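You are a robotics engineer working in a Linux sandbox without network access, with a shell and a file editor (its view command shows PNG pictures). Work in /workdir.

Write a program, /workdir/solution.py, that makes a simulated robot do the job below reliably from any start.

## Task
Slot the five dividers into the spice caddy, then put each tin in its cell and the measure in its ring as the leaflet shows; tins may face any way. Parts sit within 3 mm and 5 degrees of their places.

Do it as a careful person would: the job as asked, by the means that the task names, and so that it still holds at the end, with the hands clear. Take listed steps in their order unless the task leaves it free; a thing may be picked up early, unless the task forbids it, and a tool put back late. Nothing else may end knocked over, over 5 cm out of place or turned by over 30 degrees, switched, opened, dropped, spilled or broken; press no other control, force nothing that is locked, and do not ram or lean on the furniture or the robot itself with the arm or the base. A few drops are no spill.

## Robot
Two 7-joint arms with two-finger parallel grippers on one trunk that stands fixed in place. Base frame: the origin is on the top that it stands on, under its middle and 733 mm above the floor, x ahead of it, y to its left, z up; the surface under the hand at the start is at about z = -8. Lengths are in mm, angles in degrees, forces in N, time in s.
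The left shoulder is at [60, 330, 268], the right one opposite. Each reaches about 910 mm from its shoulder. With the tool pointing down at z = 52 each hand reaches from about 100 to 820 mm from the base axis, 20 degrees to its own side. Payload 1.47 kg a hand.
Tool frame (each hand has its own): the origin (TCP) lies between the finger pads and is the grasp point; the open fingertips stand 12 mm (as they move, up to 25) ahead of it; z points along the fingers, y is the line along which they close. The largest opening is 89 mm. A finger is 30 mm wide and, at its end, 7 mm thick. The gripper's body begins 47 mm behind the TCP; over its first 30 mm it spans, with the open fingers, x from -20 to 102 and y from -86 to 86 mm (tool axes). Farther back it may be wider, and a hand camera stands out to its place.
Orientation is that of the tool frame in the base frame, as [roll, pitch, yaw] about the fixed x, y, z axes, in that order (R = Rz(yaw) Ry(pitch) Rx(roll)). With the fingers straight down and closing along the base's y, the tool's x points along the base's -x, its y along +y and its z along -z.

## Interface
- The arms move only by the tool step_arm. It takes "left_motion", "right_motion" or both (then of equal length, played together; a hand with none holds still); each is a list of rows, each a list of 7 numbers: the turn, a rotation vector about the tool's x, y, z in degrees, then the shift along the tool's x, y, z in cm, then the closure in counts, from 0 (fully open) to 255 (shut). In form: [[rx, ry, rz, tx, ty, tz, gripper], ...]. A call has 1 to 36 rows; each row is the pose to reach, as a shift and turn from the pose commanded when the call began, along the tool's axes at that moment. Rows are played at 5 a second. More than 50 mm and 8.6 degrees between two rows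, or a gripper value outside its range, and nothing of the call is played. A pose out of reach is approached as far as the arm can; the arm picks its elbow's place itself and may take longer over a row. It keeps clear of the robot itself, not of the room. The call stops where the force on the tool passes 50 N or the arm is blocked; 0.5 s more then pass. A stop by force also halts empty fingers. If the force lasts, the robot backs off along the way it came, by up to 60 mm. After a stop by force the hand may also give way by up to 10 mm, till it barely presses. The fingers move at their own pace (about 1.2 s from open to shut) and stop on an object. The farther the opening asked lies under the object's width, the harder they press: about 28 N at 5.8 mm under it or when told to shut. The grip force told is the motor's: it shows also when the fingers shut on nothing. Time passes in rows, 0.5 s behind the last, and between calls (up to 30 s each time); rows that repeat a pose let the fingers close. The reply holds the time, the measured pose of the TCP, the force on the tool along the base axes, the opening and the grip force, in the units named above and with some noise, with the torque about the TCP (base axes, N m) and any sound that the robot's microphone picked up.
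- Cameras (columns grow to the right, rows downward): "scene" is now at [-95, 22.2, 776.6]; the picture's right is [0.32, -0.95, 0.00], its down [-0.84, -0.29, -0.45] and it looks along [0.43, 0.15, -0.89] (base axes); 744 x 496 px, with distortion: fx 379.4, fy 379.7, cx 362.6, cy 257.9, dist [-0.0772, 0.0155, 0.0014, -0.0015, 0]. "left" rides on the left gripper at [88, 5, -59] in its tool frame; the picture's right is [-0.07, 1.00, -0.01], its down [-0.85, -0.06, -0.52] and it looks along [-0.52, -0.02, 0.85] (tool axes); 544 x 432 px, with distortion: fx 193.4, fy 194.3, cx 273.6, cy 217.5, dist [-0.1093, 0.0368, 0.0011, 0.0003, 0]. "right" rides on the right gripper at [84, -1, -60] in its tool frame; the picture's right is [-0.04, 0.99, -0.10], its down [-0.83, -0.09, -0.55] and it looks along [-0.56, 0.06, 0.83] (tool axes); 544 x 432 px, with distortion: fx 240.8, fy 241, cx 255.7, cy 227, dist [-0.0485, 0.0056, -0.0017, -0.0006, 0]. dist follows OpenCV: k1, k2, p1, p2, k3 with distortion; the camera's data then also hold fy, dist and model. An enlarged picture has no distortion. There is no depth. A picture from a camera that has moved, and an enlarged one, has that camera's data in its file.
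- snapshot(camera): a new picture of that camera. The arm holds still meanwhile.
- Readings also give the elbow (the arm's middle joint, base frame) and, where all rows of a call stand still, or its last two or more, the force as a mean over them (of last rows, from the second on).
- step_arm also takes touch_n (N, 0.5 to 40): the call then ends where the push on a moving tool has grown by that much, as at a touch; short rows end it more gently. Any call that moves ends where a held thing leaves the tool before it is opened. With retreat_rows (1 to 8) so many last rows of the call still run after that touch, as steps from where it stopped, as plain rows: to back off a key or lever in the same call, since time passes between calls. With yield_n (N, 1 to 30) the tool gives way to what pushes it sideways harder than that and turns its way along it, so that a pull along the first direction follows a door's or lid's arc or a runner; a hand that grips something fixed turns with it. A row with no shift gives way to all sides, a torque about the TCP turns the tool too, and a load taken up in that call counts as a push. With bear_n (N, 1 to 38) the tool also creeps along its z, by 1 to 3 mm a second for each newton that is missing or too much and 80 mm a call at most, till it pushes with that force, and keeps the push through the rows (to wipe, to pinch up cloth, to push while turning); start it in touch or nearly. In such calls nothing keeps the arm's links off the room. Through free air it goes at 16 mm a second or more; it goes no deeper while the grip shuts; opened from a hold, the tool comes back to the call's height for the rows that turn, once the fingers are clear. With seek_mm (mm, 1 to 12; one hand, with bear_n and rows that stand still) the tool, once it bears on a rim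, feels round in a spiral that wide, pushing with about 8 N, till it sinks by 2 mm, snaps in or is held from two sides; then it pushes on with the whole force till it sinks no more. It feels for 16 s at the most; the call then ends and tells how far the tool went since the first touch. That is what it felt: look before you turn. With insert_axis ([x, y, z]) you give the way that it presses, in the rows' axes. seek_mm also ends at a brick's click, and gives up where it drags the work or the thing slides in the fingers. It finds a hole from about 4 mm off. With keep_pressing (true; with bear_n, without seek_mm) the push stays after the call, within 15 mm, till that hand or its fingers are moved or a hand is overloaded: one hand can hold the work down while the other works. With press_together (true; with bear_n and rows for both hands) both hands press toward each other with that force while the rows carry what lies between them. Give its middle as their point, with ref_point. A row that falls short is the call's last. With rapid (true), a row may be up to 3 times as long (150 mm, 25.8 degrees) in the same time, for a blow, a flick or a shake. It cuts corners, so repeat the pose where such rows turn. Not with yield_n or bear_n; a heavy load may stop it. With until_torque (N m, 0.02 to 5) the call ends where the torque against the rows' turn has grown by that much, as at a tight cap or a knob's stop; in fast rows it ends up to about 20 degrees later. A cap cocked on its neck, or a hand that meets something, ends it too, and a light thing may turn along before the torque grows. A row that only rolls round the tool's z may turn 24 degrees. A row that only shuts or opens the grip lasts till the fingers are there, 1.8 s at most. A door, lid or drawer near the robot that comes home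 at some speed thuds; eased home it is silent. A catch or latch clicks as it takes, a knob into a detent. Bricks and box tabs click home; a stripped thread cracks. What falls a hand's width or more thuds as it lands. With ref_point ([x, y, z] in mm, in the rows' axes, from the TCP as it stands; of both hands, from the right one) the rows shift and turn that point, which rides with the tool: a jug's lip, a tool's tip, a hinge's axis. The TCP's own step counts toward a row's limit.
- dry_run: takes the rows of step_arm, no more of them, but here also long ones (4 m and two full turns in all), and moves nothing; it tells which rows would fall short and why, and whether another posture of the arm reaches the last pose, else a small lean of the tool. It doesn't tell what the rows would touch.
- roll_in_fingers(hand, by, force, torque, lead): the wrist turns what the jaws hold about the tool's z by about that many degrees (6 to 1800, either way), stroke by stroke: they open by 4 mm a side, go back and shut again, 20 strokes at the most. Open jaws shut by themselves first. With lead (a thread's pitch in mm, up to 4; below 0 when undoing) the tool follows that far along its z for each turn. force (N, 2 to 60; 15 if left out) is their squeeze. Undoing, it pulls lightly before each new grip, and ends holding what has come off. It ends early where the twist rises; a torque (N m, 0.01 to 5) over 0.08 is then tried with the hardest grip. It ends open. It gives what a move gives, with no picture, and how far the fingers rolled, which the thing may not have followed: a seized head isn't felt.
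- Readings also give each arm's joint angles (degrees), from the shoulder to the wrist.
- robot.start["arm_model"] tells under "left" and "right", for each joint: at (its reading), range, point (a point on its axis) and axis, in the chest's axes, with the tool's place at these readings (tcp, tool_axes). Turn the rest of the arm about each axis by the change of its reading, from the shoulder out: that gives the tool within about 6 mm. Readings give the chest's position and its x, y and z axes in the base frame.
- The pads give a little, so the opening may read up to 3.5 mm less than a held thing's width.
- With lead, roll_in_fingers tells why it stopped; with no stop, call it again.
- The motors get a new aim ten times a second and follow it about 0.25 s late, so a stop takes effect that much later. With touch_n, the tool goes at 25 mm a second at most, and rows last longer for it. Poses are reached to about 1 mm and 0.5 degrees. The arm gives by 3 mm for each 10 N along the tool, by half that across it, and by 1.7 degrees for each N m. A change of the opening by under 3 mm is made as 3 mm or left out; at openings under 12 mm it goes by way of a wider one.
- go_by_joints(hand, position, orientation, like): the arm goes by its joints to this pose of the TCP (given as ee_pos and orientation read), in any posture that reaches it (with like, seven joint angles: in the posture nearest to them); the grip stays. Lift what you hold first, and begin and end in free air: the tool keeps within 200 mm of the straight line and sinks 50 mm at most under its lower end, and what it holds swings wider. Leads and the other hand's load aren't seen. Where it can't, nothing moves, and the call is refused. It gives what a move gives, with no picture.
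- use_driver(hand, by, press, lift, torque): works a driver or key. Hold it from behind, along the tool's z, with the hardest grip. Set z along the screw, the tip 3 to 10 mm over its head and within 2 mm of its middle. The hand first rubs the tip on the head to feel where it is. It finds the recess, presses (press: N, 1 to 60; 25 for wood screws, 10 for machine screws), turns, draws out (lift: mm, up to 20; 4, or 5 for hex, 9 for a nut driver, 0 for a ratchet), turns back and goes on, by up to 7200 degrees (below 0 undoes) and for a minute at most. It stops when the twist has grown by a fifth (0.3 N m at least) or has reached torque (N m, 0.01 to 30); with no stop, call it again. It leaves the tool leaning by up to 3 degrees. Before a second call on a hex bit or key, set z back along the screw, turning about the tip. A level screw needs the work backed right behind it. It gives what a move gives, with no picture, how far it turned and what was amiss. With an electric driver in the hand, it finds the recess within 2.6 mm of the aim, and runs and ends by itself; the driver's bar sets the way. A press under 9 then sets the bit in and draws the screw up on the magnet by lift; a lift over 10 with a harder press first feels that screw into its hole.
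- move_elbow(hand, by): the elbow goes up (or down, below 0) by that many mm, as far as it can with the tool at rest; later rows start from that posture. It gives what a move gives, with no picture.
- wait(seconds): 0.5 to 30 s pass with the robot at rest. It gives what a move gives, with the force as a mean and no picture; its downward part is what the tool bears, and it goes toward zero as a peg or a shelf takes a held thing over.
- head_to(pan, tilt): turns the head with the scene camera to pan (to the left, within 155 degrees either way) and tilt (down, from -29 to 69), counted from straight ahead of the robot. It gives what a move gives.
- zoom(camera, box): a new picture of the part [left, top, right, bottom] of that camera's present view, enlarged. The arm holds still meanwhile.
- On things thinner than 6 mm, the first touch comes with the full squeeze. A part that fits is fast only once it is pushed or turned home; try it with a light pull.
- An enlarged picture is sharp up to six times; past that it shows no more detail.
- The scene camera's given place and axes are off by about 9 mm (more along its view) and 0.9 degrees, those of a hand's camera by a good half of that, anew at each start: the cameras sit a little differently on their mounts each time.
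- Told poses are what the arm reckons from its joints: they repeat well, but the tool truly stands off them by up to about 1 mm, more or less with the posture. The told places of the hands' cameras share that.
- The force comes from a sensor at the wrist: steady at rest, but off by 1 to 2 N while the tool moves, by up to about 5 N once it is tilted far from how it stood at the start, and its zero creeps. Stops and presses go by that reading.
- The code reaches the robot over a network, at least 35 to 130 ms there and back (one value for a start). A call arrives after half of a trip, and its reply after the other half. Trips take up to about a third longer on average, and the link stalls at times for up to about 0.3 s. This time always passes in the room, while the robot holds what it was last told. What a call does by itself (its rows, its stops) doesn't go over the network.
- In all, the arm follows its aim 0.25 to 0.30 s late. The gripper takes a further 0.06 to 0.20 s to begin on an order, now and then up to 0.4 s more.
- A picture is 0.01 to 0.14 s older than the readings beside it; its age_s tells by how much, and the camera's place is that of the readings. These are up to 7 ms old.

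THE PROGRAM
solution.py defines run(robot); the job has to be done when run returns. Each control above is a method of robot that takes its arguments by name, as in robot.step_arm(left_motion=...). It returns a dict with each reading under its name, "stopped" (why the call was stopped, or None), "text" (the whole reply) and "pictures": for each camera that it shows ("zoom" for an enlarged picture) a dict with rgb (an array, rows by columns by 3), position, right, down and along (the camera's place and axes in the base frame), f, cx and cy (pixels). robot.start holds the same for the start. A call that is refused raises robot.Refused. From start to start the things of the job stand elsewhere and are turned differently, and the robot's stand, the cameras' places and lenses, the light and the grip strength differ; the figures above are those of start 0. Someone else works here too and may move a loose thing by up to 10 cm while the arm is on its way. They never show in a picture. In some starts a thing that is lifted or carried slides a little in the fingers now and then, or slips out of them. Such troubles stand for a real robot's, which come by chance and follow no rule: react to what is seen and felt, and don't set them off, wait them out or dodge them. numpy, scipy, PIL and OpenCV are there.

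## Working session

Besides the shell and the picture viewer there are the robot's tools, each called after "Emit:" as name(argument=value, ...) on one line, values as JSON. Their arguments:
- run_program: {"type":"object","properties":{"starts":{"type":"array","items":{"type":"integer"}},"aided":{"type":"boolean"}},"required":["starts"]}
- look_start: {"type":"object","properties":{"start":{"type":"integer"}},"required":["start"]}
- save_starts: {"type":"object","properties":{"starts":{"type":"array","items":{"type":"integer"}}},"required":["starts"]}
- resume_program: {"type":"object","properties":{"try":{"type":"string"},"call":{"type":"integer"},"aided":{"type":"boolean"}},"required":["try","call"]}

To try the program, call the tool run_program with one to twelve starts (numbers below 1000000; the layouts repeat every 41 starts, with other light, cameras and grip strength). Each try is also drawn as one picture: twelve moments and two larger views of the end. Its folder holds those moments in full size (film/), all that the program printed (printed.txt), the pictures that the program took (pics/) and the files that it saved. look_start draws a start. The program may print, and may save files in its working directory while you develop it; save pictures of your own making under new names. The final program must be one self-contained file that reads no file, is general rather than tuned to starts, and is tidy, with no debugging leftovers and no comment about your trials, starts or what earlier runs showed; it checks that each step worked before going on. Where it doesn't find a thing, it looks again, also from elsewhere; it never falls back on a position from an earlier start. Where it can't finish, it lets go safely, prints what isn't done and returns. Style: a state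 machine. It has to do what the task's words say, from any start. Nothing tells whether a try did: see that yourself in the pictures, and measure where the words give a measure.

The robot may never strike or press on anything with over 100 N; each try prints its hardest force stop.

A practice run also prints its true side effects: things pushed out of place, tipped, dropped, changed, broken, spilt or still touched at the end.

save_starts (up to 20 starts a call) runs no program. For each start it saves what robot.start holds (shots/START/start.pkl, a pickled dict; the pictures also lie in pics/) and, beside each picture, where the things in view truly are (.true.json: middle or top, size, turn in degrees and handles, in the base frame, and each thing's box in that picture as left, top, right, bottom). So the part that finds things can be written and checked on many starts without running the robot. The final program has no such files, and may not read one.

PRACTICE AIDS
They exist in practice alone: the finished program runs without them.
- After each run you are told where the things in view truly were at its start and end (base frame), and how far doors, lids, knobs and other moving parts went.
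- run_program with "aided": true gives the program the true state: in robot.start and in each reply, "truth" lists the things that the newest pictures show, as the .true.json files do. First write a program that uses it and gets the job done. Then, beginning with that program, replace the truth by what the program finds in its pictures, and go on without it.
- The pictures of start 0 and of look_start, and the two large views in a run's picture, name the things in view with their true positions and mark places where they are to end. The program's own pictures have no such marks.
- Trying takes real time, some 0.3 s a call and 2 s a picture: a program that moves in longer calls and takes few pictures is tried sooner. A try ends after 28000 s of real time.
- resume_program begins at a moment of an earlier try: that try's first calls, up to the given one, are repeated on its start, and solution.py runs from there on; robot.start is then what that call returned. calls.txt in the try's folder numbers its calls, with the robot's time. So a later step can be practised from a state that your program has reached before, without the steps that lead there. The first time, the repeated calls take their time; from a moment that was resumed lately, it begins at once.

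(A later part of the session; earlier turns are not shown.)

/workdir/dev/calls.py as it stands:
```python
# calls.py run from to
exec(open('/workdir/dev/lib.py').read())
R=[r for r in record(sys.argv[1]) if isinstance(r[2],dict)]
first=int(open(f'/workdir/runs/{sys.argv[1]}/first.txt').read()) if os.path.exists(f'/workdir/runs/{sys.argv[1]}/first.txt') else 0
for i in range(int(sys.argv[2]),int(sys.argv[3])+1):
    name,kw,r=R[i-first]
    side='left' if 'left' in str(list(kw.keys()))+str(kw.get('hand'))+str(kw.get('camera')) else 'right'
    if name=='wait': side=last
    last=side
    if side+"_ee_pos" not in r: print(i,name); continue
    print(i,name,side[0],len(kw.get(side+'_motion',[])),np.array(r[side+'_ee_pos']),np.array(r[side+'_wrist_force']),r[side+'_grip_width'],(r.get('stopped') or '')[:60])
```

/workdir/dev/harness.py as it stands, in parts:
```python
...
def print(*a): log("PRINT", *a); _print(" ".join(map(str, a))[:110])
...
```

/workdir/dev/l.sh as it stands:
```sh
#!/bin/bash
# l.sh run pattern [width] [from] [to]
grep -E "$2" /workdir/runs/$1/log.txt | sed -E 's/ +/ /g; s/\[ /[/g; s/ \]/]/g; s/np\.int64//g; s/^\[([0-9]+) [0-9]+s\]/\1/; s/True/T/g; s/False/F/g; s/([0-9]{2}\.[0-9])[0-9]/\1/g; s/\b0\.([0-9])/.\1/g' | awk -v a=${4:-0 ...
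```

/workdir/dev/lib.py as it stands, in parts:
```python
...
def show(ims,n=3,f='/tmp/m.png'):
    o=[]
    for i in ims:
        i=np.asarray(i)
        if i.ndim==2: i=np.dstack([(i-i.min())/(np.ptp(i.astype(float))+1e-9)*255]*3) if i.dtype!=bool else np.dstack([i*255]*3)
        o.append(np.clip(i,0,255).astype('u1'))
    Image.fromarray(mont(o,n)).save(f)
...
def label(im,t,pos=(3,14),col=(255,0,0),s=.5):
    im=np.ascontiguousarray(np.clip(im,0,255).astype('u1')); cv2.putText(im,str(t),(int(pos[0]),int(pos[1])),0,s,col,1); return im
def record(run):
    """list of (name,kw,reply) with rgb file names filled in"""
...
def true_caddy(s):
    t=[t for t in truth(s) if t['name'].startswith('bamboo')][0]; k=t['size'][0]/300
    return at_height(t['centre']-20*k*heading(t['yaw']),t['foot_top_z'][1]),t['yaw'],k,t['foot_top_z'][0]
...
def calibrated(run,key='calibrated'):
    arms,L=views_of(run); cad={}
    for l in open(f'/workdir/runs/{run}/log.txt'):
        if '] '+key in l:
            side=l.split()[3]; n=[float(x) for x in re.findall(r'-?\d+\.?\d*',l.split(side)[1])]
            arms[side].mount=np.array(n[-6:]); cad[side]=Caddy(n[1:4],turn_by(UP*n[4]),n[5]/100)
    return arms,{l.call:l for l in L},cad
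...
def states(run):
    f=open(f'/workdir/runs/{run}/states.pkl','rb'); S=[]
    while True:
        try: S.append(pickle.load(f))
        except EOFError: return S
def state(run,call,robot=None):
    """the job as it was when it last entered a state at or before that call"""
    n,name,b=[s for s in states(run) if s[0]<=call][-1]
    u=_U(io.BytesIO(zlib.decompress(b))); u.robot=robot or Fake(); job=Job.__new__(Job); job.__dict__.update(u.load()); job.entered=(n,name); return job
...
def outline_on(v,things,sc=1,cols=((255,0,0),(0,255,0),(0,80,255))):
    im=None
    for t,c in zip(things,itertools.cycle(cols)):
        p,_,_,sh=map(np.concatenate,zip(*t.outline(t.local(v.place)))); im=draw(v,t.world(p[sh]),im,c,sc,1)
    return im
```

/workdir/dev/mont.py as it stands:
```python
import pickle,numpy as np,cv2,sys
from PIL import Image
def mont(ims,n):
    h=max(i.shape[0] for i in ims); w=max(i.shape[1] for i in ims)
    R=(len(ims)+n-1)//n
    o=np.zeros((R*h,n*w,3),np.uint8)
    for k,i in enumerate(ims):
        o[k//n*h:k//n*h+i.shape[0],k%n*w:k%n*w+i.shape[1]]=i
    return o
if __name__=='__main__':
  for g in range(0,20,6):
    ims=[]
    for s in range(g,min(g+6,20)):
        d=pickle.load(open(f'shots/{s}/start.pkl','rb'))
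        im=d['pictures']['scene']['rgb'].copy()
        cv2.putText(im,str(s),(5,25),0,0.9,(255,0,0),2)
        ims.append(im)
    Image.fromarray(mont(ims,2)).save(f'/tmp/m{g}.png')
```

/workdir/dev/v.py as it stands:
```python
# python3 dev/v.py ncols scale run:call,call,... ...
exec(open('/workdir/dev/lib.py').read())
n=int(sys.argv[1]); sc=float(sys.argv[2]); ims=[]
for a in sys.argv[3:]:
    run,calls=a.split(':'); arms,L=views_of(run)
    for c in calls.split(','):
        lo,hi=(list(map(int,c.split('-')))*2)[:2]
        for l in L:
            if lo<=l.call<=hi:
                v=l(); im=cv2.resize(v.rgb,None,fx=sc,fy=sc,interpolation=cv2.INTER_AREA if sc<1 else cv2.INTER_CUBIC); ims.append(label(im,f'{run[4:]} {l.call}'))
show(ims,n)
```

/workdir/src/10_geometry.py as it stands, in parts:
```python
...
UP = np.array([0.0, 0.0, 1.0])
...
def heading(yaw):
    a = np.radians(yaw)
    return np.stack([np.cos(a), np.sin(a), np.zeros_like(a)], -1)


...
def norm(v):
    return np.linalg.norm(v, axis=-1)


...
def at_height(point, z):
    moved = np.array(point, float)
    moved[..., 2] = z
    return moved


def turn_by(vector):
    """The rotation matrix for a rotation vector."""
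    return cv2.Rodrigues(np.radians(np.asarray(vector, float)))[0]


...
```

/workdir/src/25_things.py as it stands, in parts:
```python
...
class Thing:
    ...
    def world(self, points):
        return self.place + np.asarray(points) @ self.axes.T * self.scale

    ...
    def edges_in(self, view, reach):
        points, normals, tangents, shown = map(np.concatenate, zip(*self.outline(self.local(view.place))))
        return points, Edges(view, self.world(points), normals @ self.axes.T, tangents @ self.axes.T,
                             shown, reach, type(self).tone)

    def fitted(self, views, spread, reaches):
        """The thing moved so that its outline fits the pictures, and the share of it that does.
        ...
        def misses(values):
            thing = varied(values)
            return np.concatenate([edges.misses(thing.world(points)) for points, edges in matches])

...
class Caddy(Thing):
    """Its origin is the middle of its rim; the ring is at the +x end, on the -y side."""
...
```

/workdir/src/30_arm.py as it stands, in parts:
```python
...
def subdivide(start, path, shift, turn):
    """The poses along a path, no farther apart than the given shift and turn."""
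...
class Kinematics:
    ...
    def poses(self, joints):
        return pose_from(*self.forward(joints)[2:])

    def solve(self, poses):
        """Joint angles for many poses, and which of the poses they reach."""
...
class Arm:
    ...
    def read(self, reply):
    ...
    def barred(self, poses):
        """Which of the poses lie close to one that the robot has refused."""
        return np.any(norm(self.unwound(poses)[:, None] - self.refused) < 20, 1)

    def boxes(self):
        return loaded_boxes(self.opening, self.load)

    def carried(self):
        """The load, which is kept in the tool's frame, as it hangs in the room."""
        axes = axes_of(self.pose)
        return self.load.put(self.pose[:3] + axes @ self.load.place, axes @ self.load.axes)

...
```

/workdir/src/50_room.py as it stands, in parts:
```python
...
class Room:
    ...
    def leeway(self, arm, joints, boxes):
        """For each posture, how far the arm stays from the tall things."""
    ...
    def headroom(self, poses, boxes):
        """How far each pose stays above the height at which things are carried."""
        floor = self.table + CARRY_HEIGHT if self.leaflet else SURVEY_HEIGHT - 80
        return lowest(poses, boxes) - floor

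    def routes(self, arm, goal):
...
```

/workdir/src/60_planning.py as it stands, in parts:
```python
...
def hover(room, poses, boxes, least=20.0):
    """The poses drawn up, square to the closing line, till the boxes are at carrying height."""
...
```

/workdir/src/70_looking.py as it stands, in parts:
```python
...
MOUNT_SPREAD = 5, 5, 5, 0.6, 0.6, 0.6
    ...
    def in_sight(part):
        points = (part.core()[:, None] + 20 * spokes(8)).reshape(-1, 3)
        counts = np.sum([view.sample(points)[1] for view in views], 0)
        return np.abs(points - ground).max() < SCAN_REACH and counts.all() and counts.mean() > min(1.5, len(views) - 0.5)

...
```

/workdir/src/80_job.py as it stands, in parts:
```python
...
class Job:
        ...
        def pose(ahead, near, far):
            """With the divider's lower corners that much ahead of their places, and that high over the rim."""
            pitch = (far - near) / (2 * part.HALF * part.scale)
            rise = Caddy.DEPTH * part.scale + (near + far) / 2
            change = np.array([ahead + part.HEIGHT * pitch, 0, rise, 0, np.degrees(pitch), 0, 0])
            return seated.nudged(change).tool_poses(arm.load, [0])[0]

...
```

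```bash
cd /workdir && for r in 22 37; do echo == $r; dev/l.sh 020_start$r "PLAN|close|grip|in hand|caddy \[|pressed|TROUBLE|REFUSED|NO ROUTE|put back" 130 265 | head -40; done; echo == 13;  dev/l.sh 020_start13 "PLAN|close|grip|in hand|caddy \[|pressed|TROUBLE|REFUSED|NO ROUTE|put back|route|CHECK" 200 690
```

```text
== 22
269 pressed -.47 [.2 .4 .3]
271 PLAN short divider 1 left 3.96 T [374.9 577.3 30.6 5.78 -.24 -0.] [354.8 298.9 36.9 7.79 0. -0.]
275 close [-1.45 .13 -.76] .14 1.0
278 grip 6.1 6.09 [-.03 .39 -.1 -.2 -.06 -.3] [.1 .4 .2]
283 in hand [-27.5 -0. -0.] [0. 0. 0.] .32 6.1 [.3 .2 0.]
286 caddy [-.17 .03 .26] -.02 1.0 ((56), (16))
286 TROUBLE the short divider can't be set down as it is held
291 caddy [.28 .3 -.6] .0 1.0 ((44), (77))
296 put back [.37 .19 -.1 0. -.16 .1] stopped in row 15 (left hand): the force on the tool changed by as much as was asked; the co
298 PLAN short divider 1 left 3.96 T [373.4 577.3 30. 5.8 -.14 -0.] [355.2 298.8 36.5 7.77 0. -0.]
300 close [-.31 -.43 -.41] .19 1.0
303 grip 6.1 6.09 [-.67 -.1 -.42 .04 -.11 .1] [-.1 -.1 .2]
308 in hand [-27.5 -0. 0.] [0. 0. 0.] .31 6.1 [.1 0. -.1]
311 caddy [-.15 -.5 .71] -.02 1.0 ((57), (16))
311 TROUBLE the short divider can't be set down as it is held
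316 caddy [.33 .53 -.47] .04 1.0 ((45), (77))
321 put back [.13 .6 -.32 -.06 .09 .1] stopped in row 15 (left hand): the force on the tool changed by as much as was asked; the c
323 PLAN short divider 1 left 3.96 T [373.1 576.8 29.5 5.76 -.19 -0.] [355.2 298.7 36.8 7.79 0. -0.]
325 close [.51 .55 -.96] .27 1.0
328 grip 6.1 6.09 [-.04 -.09 .13 .05 .17 .1] [0. -.4 .4]
333 in hand [-27.5 -0. 0.] [0. 0. 0.] .37 6.1 [.2 -.4 .1]
336 caddy [-.39 -.2 .25] -.03 1.0 ((57), (16))
336 TROUBLE the short divider can't be set down as it is held
341 caddy [.39 .41 -.31] .01 1.0 ((44), (78))
346 put back [.16 .21 .63 .15 -.23 0.] stopped in row 14 (left hand): the force on the tool changed by as much as was asked; the c
348 PLAN short divider 1 left 3.96 T [373.6 577.2 28.4 5.65 -.27 -0.] [355.5 298.7 36.7 7.76 0. -0.]
350 close [-.13 .17 -.52] .32 1.0
353 grip 6.1 6.09 [.41 -.29 .71 .03 -.18 0.] [-.1 .2 .3]
358 in hand [-27.5 -0. 0.] [0. 0. 0.] .26 6.1 [.1 .3 .1]
361 caddy [-.17 -.36 .14] .0 1.0 ((57), (16))
361 TROUBLE the short divider can't be set down as it is held
366 caddy [.17 .1 -.2] .02 1.0 ((45), (77))
371 put back [-.29 -.49 1.01 -.07 -.58 .1] stopped in row 13 (left hand): the force on the tool changed by as much as was asked; t
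373 PLAN short divider 1 left 3.96 T [373.4 577.5 27.8 5.77 -.32 -0.] [355.2 298.7 36.6 7.78 0. -0.]
375 close [-.42 .27 -.59] .39 1.0
378 grip 6.1 6.09 [.15 .08 1.6 -.07 -.01 .2] [.1 .1 0.]
383 in hand [-27.5 -0. -0.] [0. 0. 0.] .21 6.1 [.1 .3 -.1]
386 caddy [-.35 -.1 .48] -.03 1.0 ((57), (16))
386 TROUBLE the short divider can't be set down as it is held
391 put back [.85 .68 10.5 .13 -.21 .1] stopped in row 8 (left hand): the force on the tool changed by as much as was asked; the c
== 37
268 pressed -.06 [-.3 .2 .3]
270 PLAN short divider 1 left 11.2 T [657.4 -22.9 -136.7 -79.5 36. -0.] [718.3 -11.7 -136.7 -79.5 36. -0.]
275 close [-2.95 -1.6 1.89] .07 1.0
278 grip 6.4 6.2 [-.31 -.2 -.03 .16 -.07 .1] [-.4 -1. .3]
283 in hand [-3. -0. 0.] [0. 0. 0.] 1.38 6.4 [-.5 -.6 -.4]
286 caddy [1.79 .18 -2.58] -.37 1.0 ((64), (62))
294 TROUBLE the short divider did not find its slot
299 caddy [-.33 -.66 .85] -.03 1.0 ((60), (63))
304 put back [.49 -.9 1.97 .26 .03 -.2] stopped in row 13 (left hand): the force on the tool changed by as much as was asked; the 
306 PLAN short divider 1 left 9.63 T [655.7 -20.2 -134.8 -79.9 36.0 0.] [717.3 -11.9 -138.5 -79.9 36. -0.]
309 close [1.63 -.16 4.75] .39 1.0
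312 grip 6.4 6.2 [.03 .55 -.26 .01 -.09 -0.] [-.3 -.4 .6]
317 in hand [-8. 0. 0.] [0. 0. 0.] 2.02 6.4 [-.2 0. .1]
320 caddy [.46 .42 -.66] .03 1.0 ((64), (62))
328 TROUBLE the short divider did not find its slot
333 caddy [-.64 -.57 .35] -.05 1.0 ((61), (64))
338 put back [.23 .05 9.74 -.29 .11 .3] stopped in row 8 (left hand): the force on the tool changed by as much as was asked; the c
340 PLAN short divider 1 left 9.71 T [655.7 -21.8 -130.3 -79.9 36.3 0.] [717.5 -11.7 -138.8 -79.9 36. -0.]
343 close [.27 -.17 .53] .48 1.0
346 grip 6.4 6.2 [.52 .13 .4 .04 -.08 -.1] [0. -.1 .2]
351 in hand [-8.75 0. 0.] [0. 0. 0.] 1.97 6.4 [0. .3 -.1]
354 caddy [.44 .63 -.31] .08 1.0 ((64), (62))
362 TROUBLE the short divider did not find its slot
367 caddy [-.26 -.48 .62] -.09 1.0 ((61), (63))
372 put back [.52 .13 10.8 -.16 .22 -0.] stopped in row 8 (left hand): the force on the tool changed by as much as was asked; the 
374 PLAN short divider 1 left 9.71 T [655.6 -22.1 -129.9 -79.9 36.4 0.] [717.3 -11.9 -138.5 -79.9 36. -0.]
377 close [-.24 -.51 .08] .56 1.0
380 grip 6.4 6.2 [.21 -.03 -.2 -.18 .14 -0.] [-.4 -.1 .3]
385 in hand [-9.75 0. -0.] [0. 0. 0.] 1.27 6.0 [-.4 .1 .4]
388 caddy [.29 .54 -.86] .07 1.0 ((64), (62))
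388 TROUBLE the short divider can't be set down as it is held
393 put back [.61 -.03 -.2 -.08 .04 .1] stopped in row 15 (left hand): the force on the tool changed by as much as was asked; the 
== 13
691 put back [.05 .53 -.14 -.1 .1 .1] stopped in row 13 (left hand): the force on the tool changed by as much as was asked; the commanded pose now lies on the row's line, as far along as the tool got
693 PLAN measure left 8.44 T [185.2 450.1 46.0 45. -46. -0.] [128.0 148.0 50.6 -170.9 -46. -0.]
695 close [-.05 .68 -.03] .0 1.0
698 grip 26.8 27.2 [0. -.04 .28 -.1 .1 .1] [-.2 .4 .4]
703 in hand [-.63 .14 -.42] [0. -.11 -0.] .96 26.8 [.1 .5 -.2]
705 caddy [.25 .23 .09] .01 1.0 ((25), (31))
705 NO ROUTE [262.3 207.7 159.6 -140.9 5. 0.] [128.6 146.7 142.4 -163.4 -46.1 -0.]
705 TROUBLE the left arm has no clear way to where it is needed
710 caddy [-.41 -.22 -.25] .02 1.0 ((49), (66))
715 put back [.2 .76 -.12 -0. 0. 0.] stopped in row 13 (left hand): the force on the tool changed by as much as was asked; the commanded pose now lies on the row's line, as far along as the tool got
717 PLAN measure left 8.42 T [185.2 450.8 46.0 45. -46. -0.] [128.1 147.9 50.4 -170.9 -46. -0.]
719 close [-.03 .19 .12] .0 1.0
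722 grip 26.8 27.2 [.13 .08 -.04 -0. 0. 0.] [.2 -.3 .3]
727 in hand [-1.38 -.56 -1.41] [-0. .43 -0.] .89 26.8 [.3 0. .2]
729 caddy [.39 -.19 -.2] -.01 1.0 ((25), (30))
729 NO ROUTE [262.4 207.7 159.5 -140.9 5. 0.] [127.7 148.0 142.5 -170.9 -45.5 -0.]
729 TROUBLE the left arm has no clear way to where it is needed
734 put back [.43 .18 .86 0. -.1 .1] stopped in row 13 (left hand): the force on the tool changed by as much as was asked; the commanded pose now lies on the row's line, as far along as the tool got
```

```bash
cd /workdir && python3 dev/v.py 3 0.75 020_start22:283,286 020_start37:275,283,309,317; dev/l.sh 020_start37 "PLAN|calibrated|rough" 170
```

```text
44 rough right 7 [668.6 -88.4 -144.] 10.4 103.5 .89 [-2.45 3.23 -.17 -.26 .13 .31]
50 calibrated right 7 [668.6 -88.3 -144.1] -169.5 103.5 .9 [-2.48 3.14 -.02 -.26 .13 .3]
72 rough left 7 [667.3 -88.7 -145.7] -169.8 103.2 .92 [-4.3 -5.72 -2.48 -.23 -.31 .27]
78 calibrated left 7 [667.3 -88.6 -146.2] -169.9 103.2 .92 [-4.28 -6.07 -2.11 -.28 -.33 .31]
139 PLAN long divider 2 right 3.31 T [716.5 -561.4 -144.8 6.87 -.37 -0.] [692.4 -52.7 -138.6 10.0 0. -0.]
174 PLAN long divider 2 right 2.31 T [715.2 -560.9 -143.6 7.07 -.1 -0.] [693.5 -51.8 -135.5 10.4 0. -0.]
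205 PLAN long divider 1 right 2.33 T [708.8 -508.3 -143.2 18. -.11 -0.] [705.0 -113.1 -136.4 10.4 0. -0.]
238 PLAN short divider 1 right 1.29 F [674.0 -384.6 -142.7 2.24 -.05 -0.] [669.3 -88.6 -136.1 100.3 0. -0.]
270 PLAN short divider 1 left 11.2 T [657.4 -22.9 -136.7 -79.5 36. -0.] [718.3 -11.7 -136.7 -79.5 36. -0.]
306 PLAN short divider 1 left 9.63 T [655.7 -20.2 -134.8 -79.9 36.0 0.] [717.3 -11.9 -138.5 -79.9 36. -0.]
340 PLAN short divider 1 left 9.71 T [655.7 -21.8 -130.3 -79.9 36.3 0.] [717.5 -11.7 -138.8 -79.9 36. -0.]
374 PLAN short divider 1 left 9.71 T [655.6 -22.1 -129.9 -79.9 36.4 0.] [717.3 -11.9 -138.5 -79.9 36. -0.]
```

View /tmp/m.png

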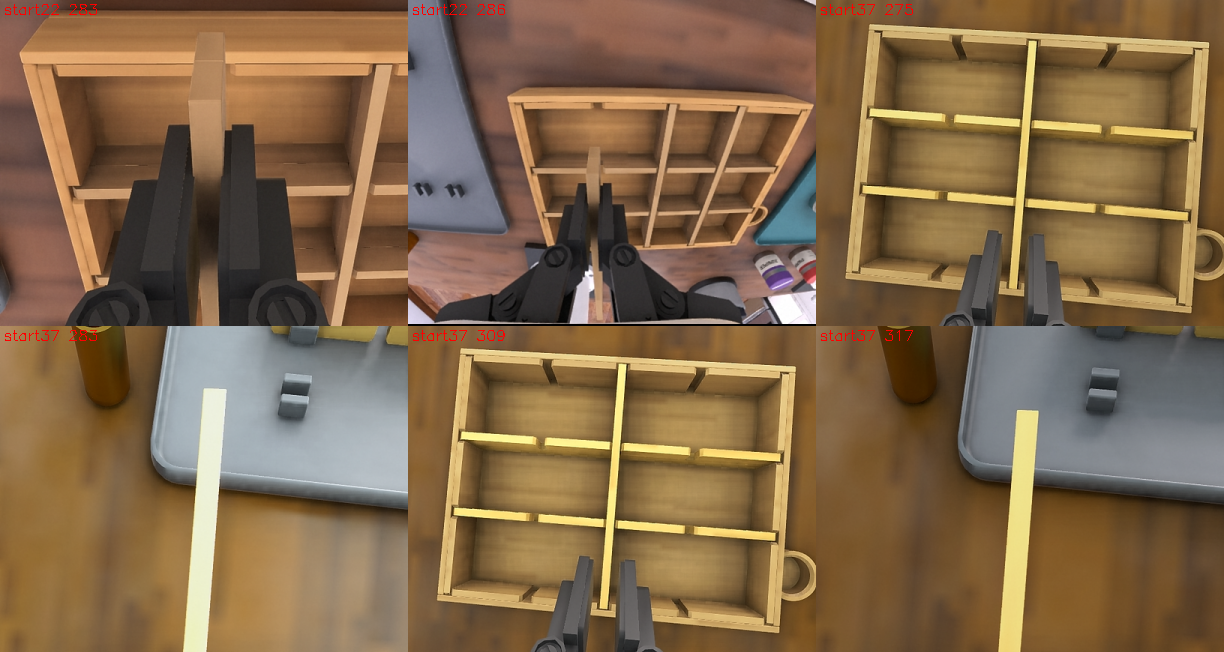

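```bash
cd /workdir && dev/l.sh 020_start37 "floor|close|grip|in hand|caddy \[|dip|slide|work|down \[|pressed|TROUBLE" 120 0 205; cat > /tmp/a.py <<'EOF'
exec(open('/workdir/dev/lib.py').read())
run='020_start37'
arms,L,cad=calibrated(run)
ims=[]
for c,l in L.items():
    if 50<c<=72:
        v=l(); im=outline_on(v,[cad[l.side]]); p,e=cad[l.side].edges_in(v,1.5); m=e.misses(cad[l.side].world(p))
        print(c,l.pose.round(),e.in_sight.sum(),e.found.sum(),m.mean().round(2),m.std().round(2)); ims.append(cv2.resize(label(im,c),None,fx=.7,fy=.7,interpolation=cv2.INTER_AREA))
show(ims,4); print(true_caddy(37))
EOF
python3 /tmp/a.py
```

```text
4 find_work
23 caddy [665.4 -90.5 -146.8] 10.4 1.04 .76
49 floor [668.9 -88.9 -149. 21.6 .1 .1] -.18 [-.1 0. .6]
77 floor [626.4 -60.8 -151. -34.5 -.1 .1] -.56 [-.2 -.1 .2]
144 close [-1.18 .47 .94] .1 1.0
147 grip 6.4 6.2 [-.11 .09 -.02 -.17 .3 .1] [-.3 -.2 .4]
152 in hand [.5 -0. -0.] [0. 0. 0.] 1.7 6.0 [-.7 -.3 -.1]
155 caddy [-1.59 .02 2.65] .35 1.0 ((33), (73))
158 dip T [.5 -0. .1] [.01 -.07 -.01]
159 slide .5 T [.3 -.5 -.3] [-.07 -.07 -.02]
160 slide 2 T [.5 -.2 .1] [-.01 -.06 0.]
161 slide 3.5 T [.2 0. -.1] [.03 -.04 -0.]
162 slide 5 T [.1 -.3 .1] [-.02 .01 0.]
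162 TROUBLE the long divider did not find its slot
167 caddy [.11 -.5 .33] .04 1.0 ((35), (77))
176 close [.55 -.06 .05] .02 1.0
179 grip 6.4 6.2 [.4 .14 -.02 -.08 -.18 -.2] [0. 0. -.1]
184 in hand [0. 0. 0.] [0. 0. 0.] 1.88 6.0 [-.5 .1 -.4]
187 caddy [-.12 .41 -.84] -.06 1.0 ((31), (74))
190 dip T [-.1 .4 .2] [.05 -0. -0.]
191 slide .5 T [.3 .6 -0.] [.08 -.04 -0.]
192 slide 2 T [-1.8 .4 .3] [.14 -.12 -.07]
193 work .0 T 22.4 [-3.6 .1 -.7] [.06 -.09 -.01]
195 work .0 T 15.1 [.2 .3 -.3] [.07 -.03 0.]
196 work .0 T 7.13 [.1 .5 -.2] [.08 -0. .01]
197 work .0 T -.87 [.9 .4 -1.1] [.06 -.18 0.]
198 work .0 F -1.07 [.7 .4 -.5] [.07 -.09 0.]
198 down [.58 .03 -1.07 .18 -.1 .1]
203 pressed .09 [.1 -.7 1.2]
54 [634. -58. -12. -94.  -0.   0.] 136 136 0.01 0.22
57 [626. -52.  86. -34.  35.  -0.] 144 144 0.01 0.12
60 [663. -78. -30. -35.   5.  -0.] 132 132 -0.07 0.19
63 [ 616. -108.  -25.   25.   35.    0.] 120 120 0.04 0.25
66 [620. -70. -11.  80.   5.  -0.] 101 101 0.38 0.64
69 [715. 155.  80. -46.  45.  -0.] 104 104 0.02 0.11
72 [ 477. -136.  119.  -82.    5.    0.] 72 72 -0.58 0.72
(array([ 670.35,  -89.41, -144.  ]), -170.0, 1.0333333333333334, -184.0)
```

View /tmp/m.png

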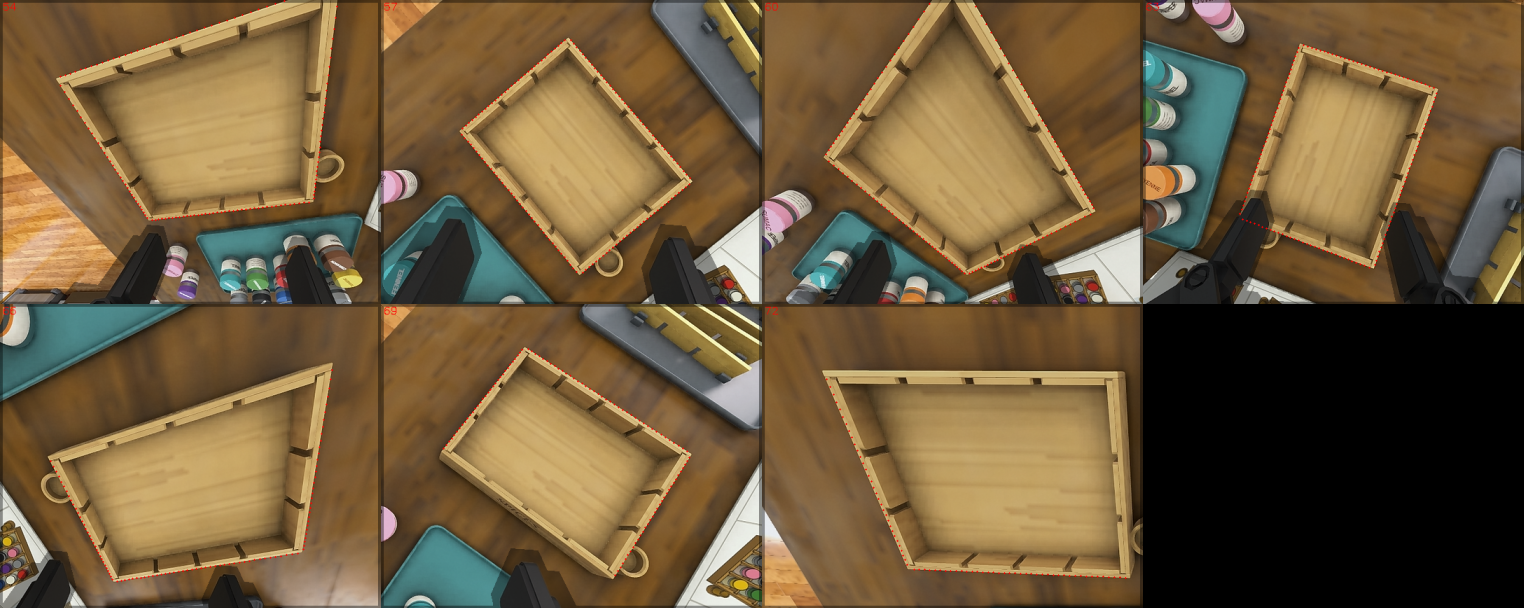

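```bash
cd /workdir && cat > /tmp/a.py <<'EOF'
exec(open('/workdir/dev/lib.py').read())
run='020_start37'
arms,L,cad=calibrated(run)
p,yaw,k,tz=true_caddy(37); T=Caddy(p,turn_by(UP*yaw),k)
for side,lo,hi in(('right',23,44),('left',50,72)):
    V=[l() for c,l in L.items() if lo<c<=hi]
    for name,c0,spread in(('truth fixed',T,[.3,.3,.3,0,0,.3,.3,*MOUNT_SPREAD]),('free',None,[20,20,20,0,0,5,6,*MOUNT_SPREAD]),('free tilt',None,[20,20,20,1,1,5,6,*MOUNT_SPREAD])):
        c,share=(c0 or c).fitted(V,spread,(5,2.5,1.5))
        print(side,name,c.place,c.yaw.round(2),c.axes[:,2]*57,round(c.scale,4),round(share,3),V[0].mount)
        o=[]
        for v in V:
            pp,e=c.edges_in(v,1.5); m=e.misses(c.world(pp)); o.append(f'{v.call}:{m.mean():.2f}/{m.std():.2f}')
        print('    ',*o)
    print([ (v.call,v.pose.round().tolist(),L[v.call].name) for v in V])
EOF
python3 /tmp/a.py
```

```text
right truth fixed [ 668.67  -88.4  -143.99] -169.55 [ 0.  0. 57.] 1.0353 0.911 [-2.47  3.22 -0.22 -0.26  0.13  0.31]
     26:-0.06/0.17 29:0.13/0.56 32:0.08/0.10 35:-0.03/0.13 38:0.24/0.37 41:-0.29/0.38 44:-0.05/0.10
right free [ 668.65  -88.38 -144.02] -169.55 [ 0.  0. 57.] 1.0353 0.91 [-2.47  3.2  -0.19 -0.26  0.13  0.31]
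     26:-0.06/0.16 29:0.13/0.56 32:0.09/0.10 35:-0.03/0.13 38:0.25/0.38 41:-0.28/0.37 44:-0.05/0.10
right free tilt [ 668.6   -88.52 -143.9 ] -169.54 [-0.08 -0.12 57.  ] 1.0347 0.926 [-2.43  3.35 -0.18 -0.23  0.12  0.31]
     26:-0.05/0.22 29:0.12/0.59 32:0.05/0.09 35:-0.01/0.12 38:0.23/0.32 41:-0.23/0.35 44:-0.06/0.08
[(26, [667.0, -93.0, -19.0, -38.0, 0.0, -0.0], 'zoom'), (29, [619.0, -110.0, 83.0, 22.0, 35.0, -0.0], 'zoom'), (32, [661.0, -94.0, -36.0, 22.0, 5.0, -0.0], 'zoom'), (35, [660.0, -140.0, -27.0, 82.0, 35.0, 0.0], 'zoom'), (38, [671.0, -93.0, -16.0, 136.0, 5.0, -0.0], 'zoom'), (41, [490.0, 4.0, 114.0, 72.0, 5.0, -0.0], 'zoom'), (44, [628.0, -350.0, 91.0, 31.0, 25.0, 0.0], 'zoom')]
left truth fixed [ 667.36  -88.82 -145.57] -169.87 [ 0.  0. 57.] 1.0321 0.912 [-4.32 -5.59 -2.55 -0.21 -0.31  0.26]
     54:0.04/0.18 57:0.01/0.12 60:-0.02/0.24 63:0.07/0.24 66:0.54/0.66 69:-0.03/0.08 72:-0.50/0.66
left free [ 667.32  -88.76 -145.88] -169.9 [ 0.  0. 57.] 1.0323 0.921 [-4.32 -5.75 -2.31 -0.23 -0.31  0.29]
     54:0.03/0.22 57:0.01/0.11 60:-0.04/0.21 63:0.06/0.25 66:0.46/0.62 69:-0.02/0.10 72:-0.50/0.67
left free tilt [ 667.19  -88.99 -146.3 ] -169.97 [ 0.03 -0.28 57.  ] 1.0322 0.927 [-4.21 -5.9  -1.9  -0.27 -0.32  0.35]
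     54:0.13/0.40 57:-0.01/0.06 60:0.01/0.08 63:0.03/0.27 66:0.20/0.36 69:-0.03/0.13 72:-0.46/0.62
[(54, [634.0, -58.0, -12.0, -94.0, -0.0, 0.0], 'zoom'), (57, [626.0, -52.0, 86.0, -34.0, 35.0, -0.0], 'zoom'), (60, [663.0, -78.0, -30.0, -35.0, 5.0, -0.0], 'zoom'), (63, [616.0, -108.0, -25.0, 25.0, 35.0, 0.0], 'zoom'), (66, [620.0, -70.0, -11.0, 80.0, 5.0, -0.0], 'zoom'), (69, [715.0, 155.0, 80.0, -46.0, 45.0, -0.0], 'zoom'), (72, [477.0, -136.0, 119.0, -82.0, 5.0, 0.0], 'zoom')]
```

```bash
cd /workdir && python3 dev/calls.py 020_start37 153 163; python3 dev/calls.py 020_start37 185 193; cat > /tmp/a.py <<'EOF'
exec(open('/workdir/dev/lib.py').read())
R=[r for r in record('020_start37') if isinstance(r[2],dict)]
for i in list(range(150,166))+list(range(182,194)):
    r=R[i][2]; tr=r['truth']['things'] if isinstance(r['truth'],dict) else r['truth']
    print(i,R[i][0],r.get('right_ee_pos'),r.get('right_orientation'),[(t['centre'],t['yaw'],t['tilt'],t['foot_top_z']) for t in tr if 'long' in t['name'] and t['centre'][1]>-300])
EOF
python3 /tmp/a.py
```

```text
153 go_by_joints r 0 [680.  -54.6 -60.8] [-0.2 -0.2 -0.3] 6.0 
154 wait r 0 [680.3 -54.4 -61. ] [-0.4 -0.2 -0.3] 6.0 
155 snapshot
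156 step_arm r 2 [693.1 -52.3 -87.9] [-1.3 -0.3  0. ] 6.0 
157 wait r 0 [693.1 -52.1 -87.4] [-0.8 -0.5 -0.2] 6.0 
158 step_arm r 11 [ 692.7  -52.6 -107.2] [-0.3 -0.4 -0.3] 6.0 
159 step_arm r 3 [ 695.1  -51.8 -108. ] [-0.6  0.   0.1] 6.0 
160 step_arm r 2 [ 697.1  -51.8 -107.6] [-0.4 -0.2 -0.3] 6.0 
161 step_arm r 3 [ 698.6  -52.  -107.8] [-0.6 -0.5 -0.1] 6.0 
162 step_arm r 2 [ 699.7  -51.4 -107.7] [-0.8 -0.2 -0.3] 6.0 
163 snapshot
185 go_by_joints r 0 [681.6 -53.8 -58.2] [-0.3  0.  -0.2] 6.0 
186 wait r 0 [681.7 -53.6 -58.2] [-0.4 -0.1 -0.3] 6.0 
187 snapshot
188 step_arm r 2 [693.  -52.4 -87.7] [-0.7  0.5  0. ] 6.0 
189 wait r 0 [692.4 -52.6 -88. ] [-0.8  0.4 -0.3] 6.0 
190 step_arm r 11 [ 693.4  -52.5 -107.2] [-0.8  0.  -0.5] 6.0 
191 step_arm r 3 [ 695.9  -51.8 -108.5] [-0.4 -0.1 -0.3] 6.0 
192 step_arm r 2 [ 696.5  -51.6 -108.4] [-2.5 -0.3 -0.5] 6.0 
193 step_arm r 7 [ 694.8  -52.2 -114. ] [-4.3 -0.4  0.4] 6.0 
150 go_by_joints [711.3, -47.6, -61.5] [179.8, 0.0, 10.0] [([681.0, -54.0, -84.0], 10.0, 4, [-109.0, -60.0])]
151 wait [712.1, -49.1, -60.8] [179.8, 0.0, 9.9] [([682.0, -55.0, -83.0], 10.0, 4, [-108.0, -59.0])]
152 zoom None None [([682.0, -55.0, -83.0], 10.0, 4, [-108.0, -59.0])]
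153 go_by_joints [680.0, -54.6, -60.8] [179.7, 0.0, 9.9] [([650.0, -61.0, -84.0], 10.0, 4, [-108.0, -59.0])]
154 wait [680.3, -54.4, -61.0] [179.8, 0.0, 9.9] [([650.0, -60.0, -84.0], 10.0, 4, [-108.0, -59.0])]
155 snapshot None None [([650.0, -60.0, -84.0], 10.0, 4, [-108.0, -59.0])]
156 step_arm [693.1, -52.3, -87.9] [179.9, 3.2, 10.4] [([662.0, -58.0, -109.0], 10.0, 1, [-126.0, -91.0])]
157 wait [693.1, -52.1, -87.4] [180.0, 3.2, 10.4] [([662.0, -58.0, -108.0], 10.0, 1, [-126.0, -91.0])]
158 step_arm [692.7, -52.6, -107.2] [-179.9, 3.6, 10.4] [([661.0, -59.0, -128.0], 10.0, 1, [-144.0, -111.0])]
159 step_arm [695.1, -51.8, -108.0] [179.9, 3.1, 10.5] [([664.0, -58.0, -129.0], 10.0, 1, [-146.0, -111.0])]
160 step_arm [697.1, -51.8, -107.6] [-180.0, 3.0, 10.4] [([666.0, -58.0, -129.0], 10.0, 1, [-146.0, -111.0])]
161 step_arm [698.6, -52.0, -107.8] [-180.0, 3.1, 10.4] [([668.0, -58.0, -129.0], 10.0, 1, [-146.0, -111.0])]
162 step_arm [699.7, -51.4, -107.7] [-180.0, 3.1, 10.4] [([669.0, -57.0, -129.0], 10.0, 1, [-146.0, -111.0])]
163 snapshot None None [([669.0, -57.0, -129.0], 10.0, 1, [-146.0, -111.0])]
164 step_arm [699.8, -50.7, -52.9] [-180.0, 3.1, 10.4] [([669.0, -57.0, -74.0], 10.0, 1, [-91.0, -57.0])]
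165 go_by_joints [613.0, -112.2, 98.9] [180.0, -19.9, 21.7] [([594.0, -121.0, 67.0], 21.0, 24, [1.0, 133.0])]
182 go_by_joints [712.9, -47.0, -58.1] [179.8, 0.1, 10.2] [([683.0, -53.0, -80.0], 10.0, 0, [-94.0, -65.0])]
183 wait [713.0, -47.9, -57.3] [179.9, 0.1, 10.6] [([683.0, -54.0, -79.0], 10.0, 0, [-94.0, -64.0])]
184 zoom None None [([683.0, -54.0, -79.0], 10.0, 0, [-94.0, -64.0])]
185 go_by_joints [681.6, -53.8, -58.2] [179.9, 0.1, 10.7] [([652.0, -60.0, -80.0], 10.0, 0, [-94.0, -65.0])]
186 wait [681.7, -53.6, -58.2] [179.9, 0.1, 10.7] [([652.0, -60.0, -80.0], 10.0, 0, [-94.0, -65.0])]
187 snapshot None None [([652.0, -60.0, -80.0], 10.0, 0, [-94.0, -65.0])]
188 step_arm [693.0, -52.4, -87.7] [179.9, 2.9, 10.4] [([662.0, -59.0, -107.0], 10.0, 3, [-128.0, -87.0])]
189 wait [692.4, -52.6, -88.0] [179.9, 3.0, 10.4] [([662.0, -59.0, -108.0], 10.0, 3, [-129.0, -87.0])]
190 step_arm [693.4, -52.5, -107.2] [-179.9, 3.4, 10.4] [([662.0, -58.0, -127.0], 10.0, 3, [-149.0, -105.0])]
191 step_arm [695.9, -51.8, -108.5] [179.9, 3.0, 10.4] [([665.0, -58.0, -129.0], 10.0, 3, [-149.0, -108.0])]
192 step_arm [696.5, -51.6, -108.4] [180.0, 3.2, 10.5] [([665.0, -58.0, -128.0], 10.0, 3, [-150.0, -107.0])]
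193 step_arm [694.8, -52.2, -114.0] [-179.9, 0.3, 10.7] [([665.0, -58.0, -135.0], 10.0, 0, [-150.0, -121.0])]
```

```bash
cd /workdir && cat > /tmp/a.py <<'EOF'
exec(open('/workdir/dev/lib.py').read())
for run in sorted(os.path.basename(x) for x in glob.glob('/workdir/runs/019*')+glob.glob('/workdir/runs/020*')):
    R=[r for r in record(run) if isinstance(r[2],dict)]
    S=states(run); o=[]
    for i,(n,name,b) in enumerate(S):
        if name=='slot_in':
            j=state(run,n); j0=state(run,S[i-1][0]); t=j.transfer; arm=t.arm; hold=j0.transfer.arm.load
            r=R[n][2]; tr=r['truth']['things'] if isinstance(r['truth'],dict) else r['truth']
            c=arm.carried(); arm.load=hold; h=arm.carried()
            d=min((x for x in tr if 'divider' in x['name']),key=lambda x:norm(x['centre']-h.middle))
            cad=[x for x in tr if x['name'].startswith('bamboo')][0]; k=cad['size'][0]/300
            off=at_height(cad['centre']-20*k*heading(cad['yaw']),cad['foot_top_z'][1])-j.room.caddy.place
            e=(d['centre']-off-h.middle)@h.axes; v=(c.middle-h.middle)@h.axes
            o.append(f"({e[0]:.1f},{e[1]:.1f},{e[2]:.1f},t{d['tilt']}|{v[0]:.1f})")
    print(run,*o)
EOF
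python3 /tmp/a.py
```

```text
019_start0 (0.6,-0.3,0.7,t0|0.0) (0.9,0.3,0.7,t0|0.3) (0.5,0.9,-0.2,t1|-0.3) (0.3,1.6,1.4,t0|-1.0) (2.8,1.1,1.2,t0|1.8)
019_start1 (-1.0,0.1,0.1,t0|0.0) (-0.4,-0.3,0.0,t0|0.8) (0.2,-0.2,-0.7,t0|0.0) (-0.2,0.4,-0.8,t1|-0.5) (0.8,1.1,0.3,t1|3.1)
019_start12 (0.8,0.2,-1.2,t1|-0.3) (0.8,0.3,-0.4,t0|-0.0) (-0.1,0.0,-0.9,t0|-0.5)
019_start13 (-0.5,0.7,-1.0,t1|-0.5) (-0.1,0.9,-5.9,t4|2.2) (0.5,-0.5,-1.1,t1|-0.5) (-0.4,-0.6,-0.7,t0|0.0) (0.3,-0.6,-1.5,t1|0.2)
019_start22 (1.8,0.1,-0.7,t0|0.8) (1.0,0.2,-0.2,t0|-0.5) (0.8,-1.0,-0.2,t0|0.3) (1.2,-0.8,-0.1,t0|1.0) (5.6,-1.5,-0.5,t0|5.3)
019_start29 (0.6,-0.2,-0.1,t1|0.0) (0.5,0.0,-0.9,t0|0.5) (0.4,0.1,0.2,t0|-0.3) (0.3,0.6,-0.4,t0|-0.3) (-0.2,-0.7,0.4,t1|-0.3)
019_start37 (0.1,0.6,0.6,t0|0.3) (-0.4,0.0,-0.1,t0|-0.3) (-0.0,-0.3,-0.3,t0|-0.5) (0.8,0.3,0.3,t0|-0.0) (-0.6,-0.1,-0.2,t0|0.0) (0.5,1.4,-1.2,t0|0.0)
019_start4 (0.9,-0.6,-0.7,t0|0.3) (2.1,0.4,-1.6,t0|0.5) (-0.7,-1.0,-2.2,t0|-0.8) (0.2,-1.1,-1.6,t0|-0.5) (0.2,-1.3,-0.5,t0|-0.5)
019_start8 (0.0,0.9,-0.1,t1|-0.8) (-0.5,-0.3,-0.9,t1|-0.8) (0.6,-0.1,-1.2,t1|-0.3) (0.9,-0.2,0.6,t1|0.0) (0.5,0.2,0.1,t1|-0.3)
020_start12 (0.2,-0.2,0.0,t1|0.3) (-0.2,-0.1,-1.0,t1|-0.5) (-0.1,-0.1,-1.0,t0|-0.5) (-0.0,0.2,-0.5,t1|-0.5) (0.8,0.0,-1.4,t1|0.5)
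020_start13 (0.1,0.4,-3.3,t2|0.0) (-0.3,0.1,-0.4,t1|0.2) (0.0,-0.9,-0.1,t1|0.2) (1.0,-0.6,-0.8,t0|0.5) (0.4,-0.5,-1.1,t0|0.2)
020_start22 (1.2,0.3,0.8,t0|-0.3) (2.0,0.3,1.8,t0|0.8) (0.7,-0.8,0.8,t0|0.5) (0.5,-1.0,1.0,t0|-0.5)
020_start37 (-1.0,1.0,-0.4,t4|0.5) (-0.5,0.6,0.2,t0|0.0) (-0.6,0.2,0.5,t0|0.3) (0.7,1.3,-3.3,t0|-1.0) (1.9,-0.0,-5.2,t0|-3.1) (1.5,-0.9,-8.8,t0|-8.3) (1.3,0.0,-10.0,t0|-9.0)
020_start4 (1.4,-0.5,-0.5,t0|0.3) (1.1,-0.3,-0.1,t0|0.3) (-1.1,0.1,-1.1,t0|-0.5) (-0.4,0.3,-1.1,t0|-0.3) (0.7,-0.6,1.1,t0|0.5)
020_start8 (0.0,0.1,-2.0,t1|-1.0) (0.3,0.0,-1.2,t0|-0.3) (-0.8,0.5,-0.2,t1|-1.6) (0.5,-0.4,-0.2,t1|-0.5) (1.3,0.7,-0.2,t1|-0.3)
```

```bash
cd /workdir && cat > /tmp/a.py <<'EOF'
exec(open('/workdir/dev/lib.py').read())
j=state('020_start13',729); print(j.entered)
room=j.room; arm=j.transfer.arm; goal=hover(room,j.transfer.place,arm.boxes()); boxes=arm.boxes()
ends=np.r_[[arm.joints],arm.kinematics.solve([goal])[0]]; print(ends, arm.kinematics.limits, room.leeway(arm,ends,boxes), room.headroom(arm.kinematics.poses(ends),boxes))
for k,route in enumerate(room.routes(arm,goal)):
    if k>40: break
    postures,reached=arm.kinematics.solve(route); swept=subdivide(arm.joints,postures,2,10)
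    print(len(route),reached,room.headroom(arm.kinematics.poses(swept),boxes).min().round(),room.leeway(arm,swept,boxes).min().round(),arm.barred(route))
print(arm.refused)
EOF
python3 /tmp/a.py; grep -E "REFUSED" runs/020*/log.txt | cut -c1-400
```

```text
(729, 'put_back')
[[  28.4   -44.     -1.2   164.5     4.1    61.5  -115.3 ]
 [ 114.58  -36.11    0.16  169.27  -37.11   79.05  -38.17]] [[-169.  -48. -169.   32. -169.  -89. -169.]
 [ 169.  112.  169.  175.  169.  172.  169.]] [40.   20.68] [27.38  2.99]
1 [ True] -12.0 2.0 [False]
2 [False  True] -3.0 10.0 [False False]
2 [ True  True] 2.0 -5.0 [False False]
2 [False  True] -6.0 -1.0 [False False]
2 [ True  True] 3.0 -21.0 [False False]
2 [False  True] 0.0 -25.0 [False False]
2 [ True  True] 3.0 -41.0 [False False]
2 [False  True] -16.0 -19.0 [False False]
2 [ True  True] -7.0 2.0 [False False]
2 [ True  True] 3.0 4.0 [False False]
3 [ True  True  True] 3.0 4.0 [False False False]
3 [ True False  True] -3.0 10.0 [False False False]
3 [False  True  True] 0.0 12.0 [False False False]
4 [ True False  True  True] 0.0 12.0 [False False False False]
3 [ True  True  True] 2.0 -5.0 [False False False]
3 [ True  True  True] 3.0 -4.0 [False False False]
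4 [ True  True  True  True] 3.0 -4.0 [False False False False]
3 [ True False  True] -3.0 -1.0 [False False False]
3 [False  True  True] -6.0 -1.0 [False False False]
4 [ True False  True  True] -3.0 -1.0 [False False False False]
3 [ True  True  True] 3.0 -21.0 [False False False]
3 [ True  True  True] 3.0 -21.0 [False False False]
4 [ True  True  True  True] 3.0 -21.0 [False False False False]
3 [ True False  True] 3.0 -25.0 [False False False]
3 [False  True  True] 0.0 -25.0 [False False False]
4 [ True False  True  True] 3.0 -25.0 [False False False False]
3 [ True  True  True] 3.0 -41.0 [False False False]
3 [ True  True  True] 3.0 -39.0 [False False False]
4 [ True  True  True  True] 3.0 -39.0 [False False False False]
3 [ True False  True] -16.0 -19.0 [False False False]
3 [False  True  True] -7.0 -18.0 [False False False]
4 [ True False  True  True] -4.0 -18.0 [False False False False]
2 [False  True] 3.0 6.0 [False False]
2 [ True  True] 3.0 -6.0 [False False]
2 [False  True] 3.0 4.0 [False False]
2 [ True  True] 3.0 -22.0 [False False]
2 [False  True] 3.0 -21.0 [False False]
2 [ True  True] 3.0 -40.0 [False False]
2 [False  True] -4.0 -13.0 [False False]
2 [ True  True] 1.0 1.0 [False False]
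2 [ True  True] 3.0 5.0 [False False]
[]
runs/020_start12/log.txt:[341 487s] REFUSED go_by_joints it found no way there; nothing moved
```

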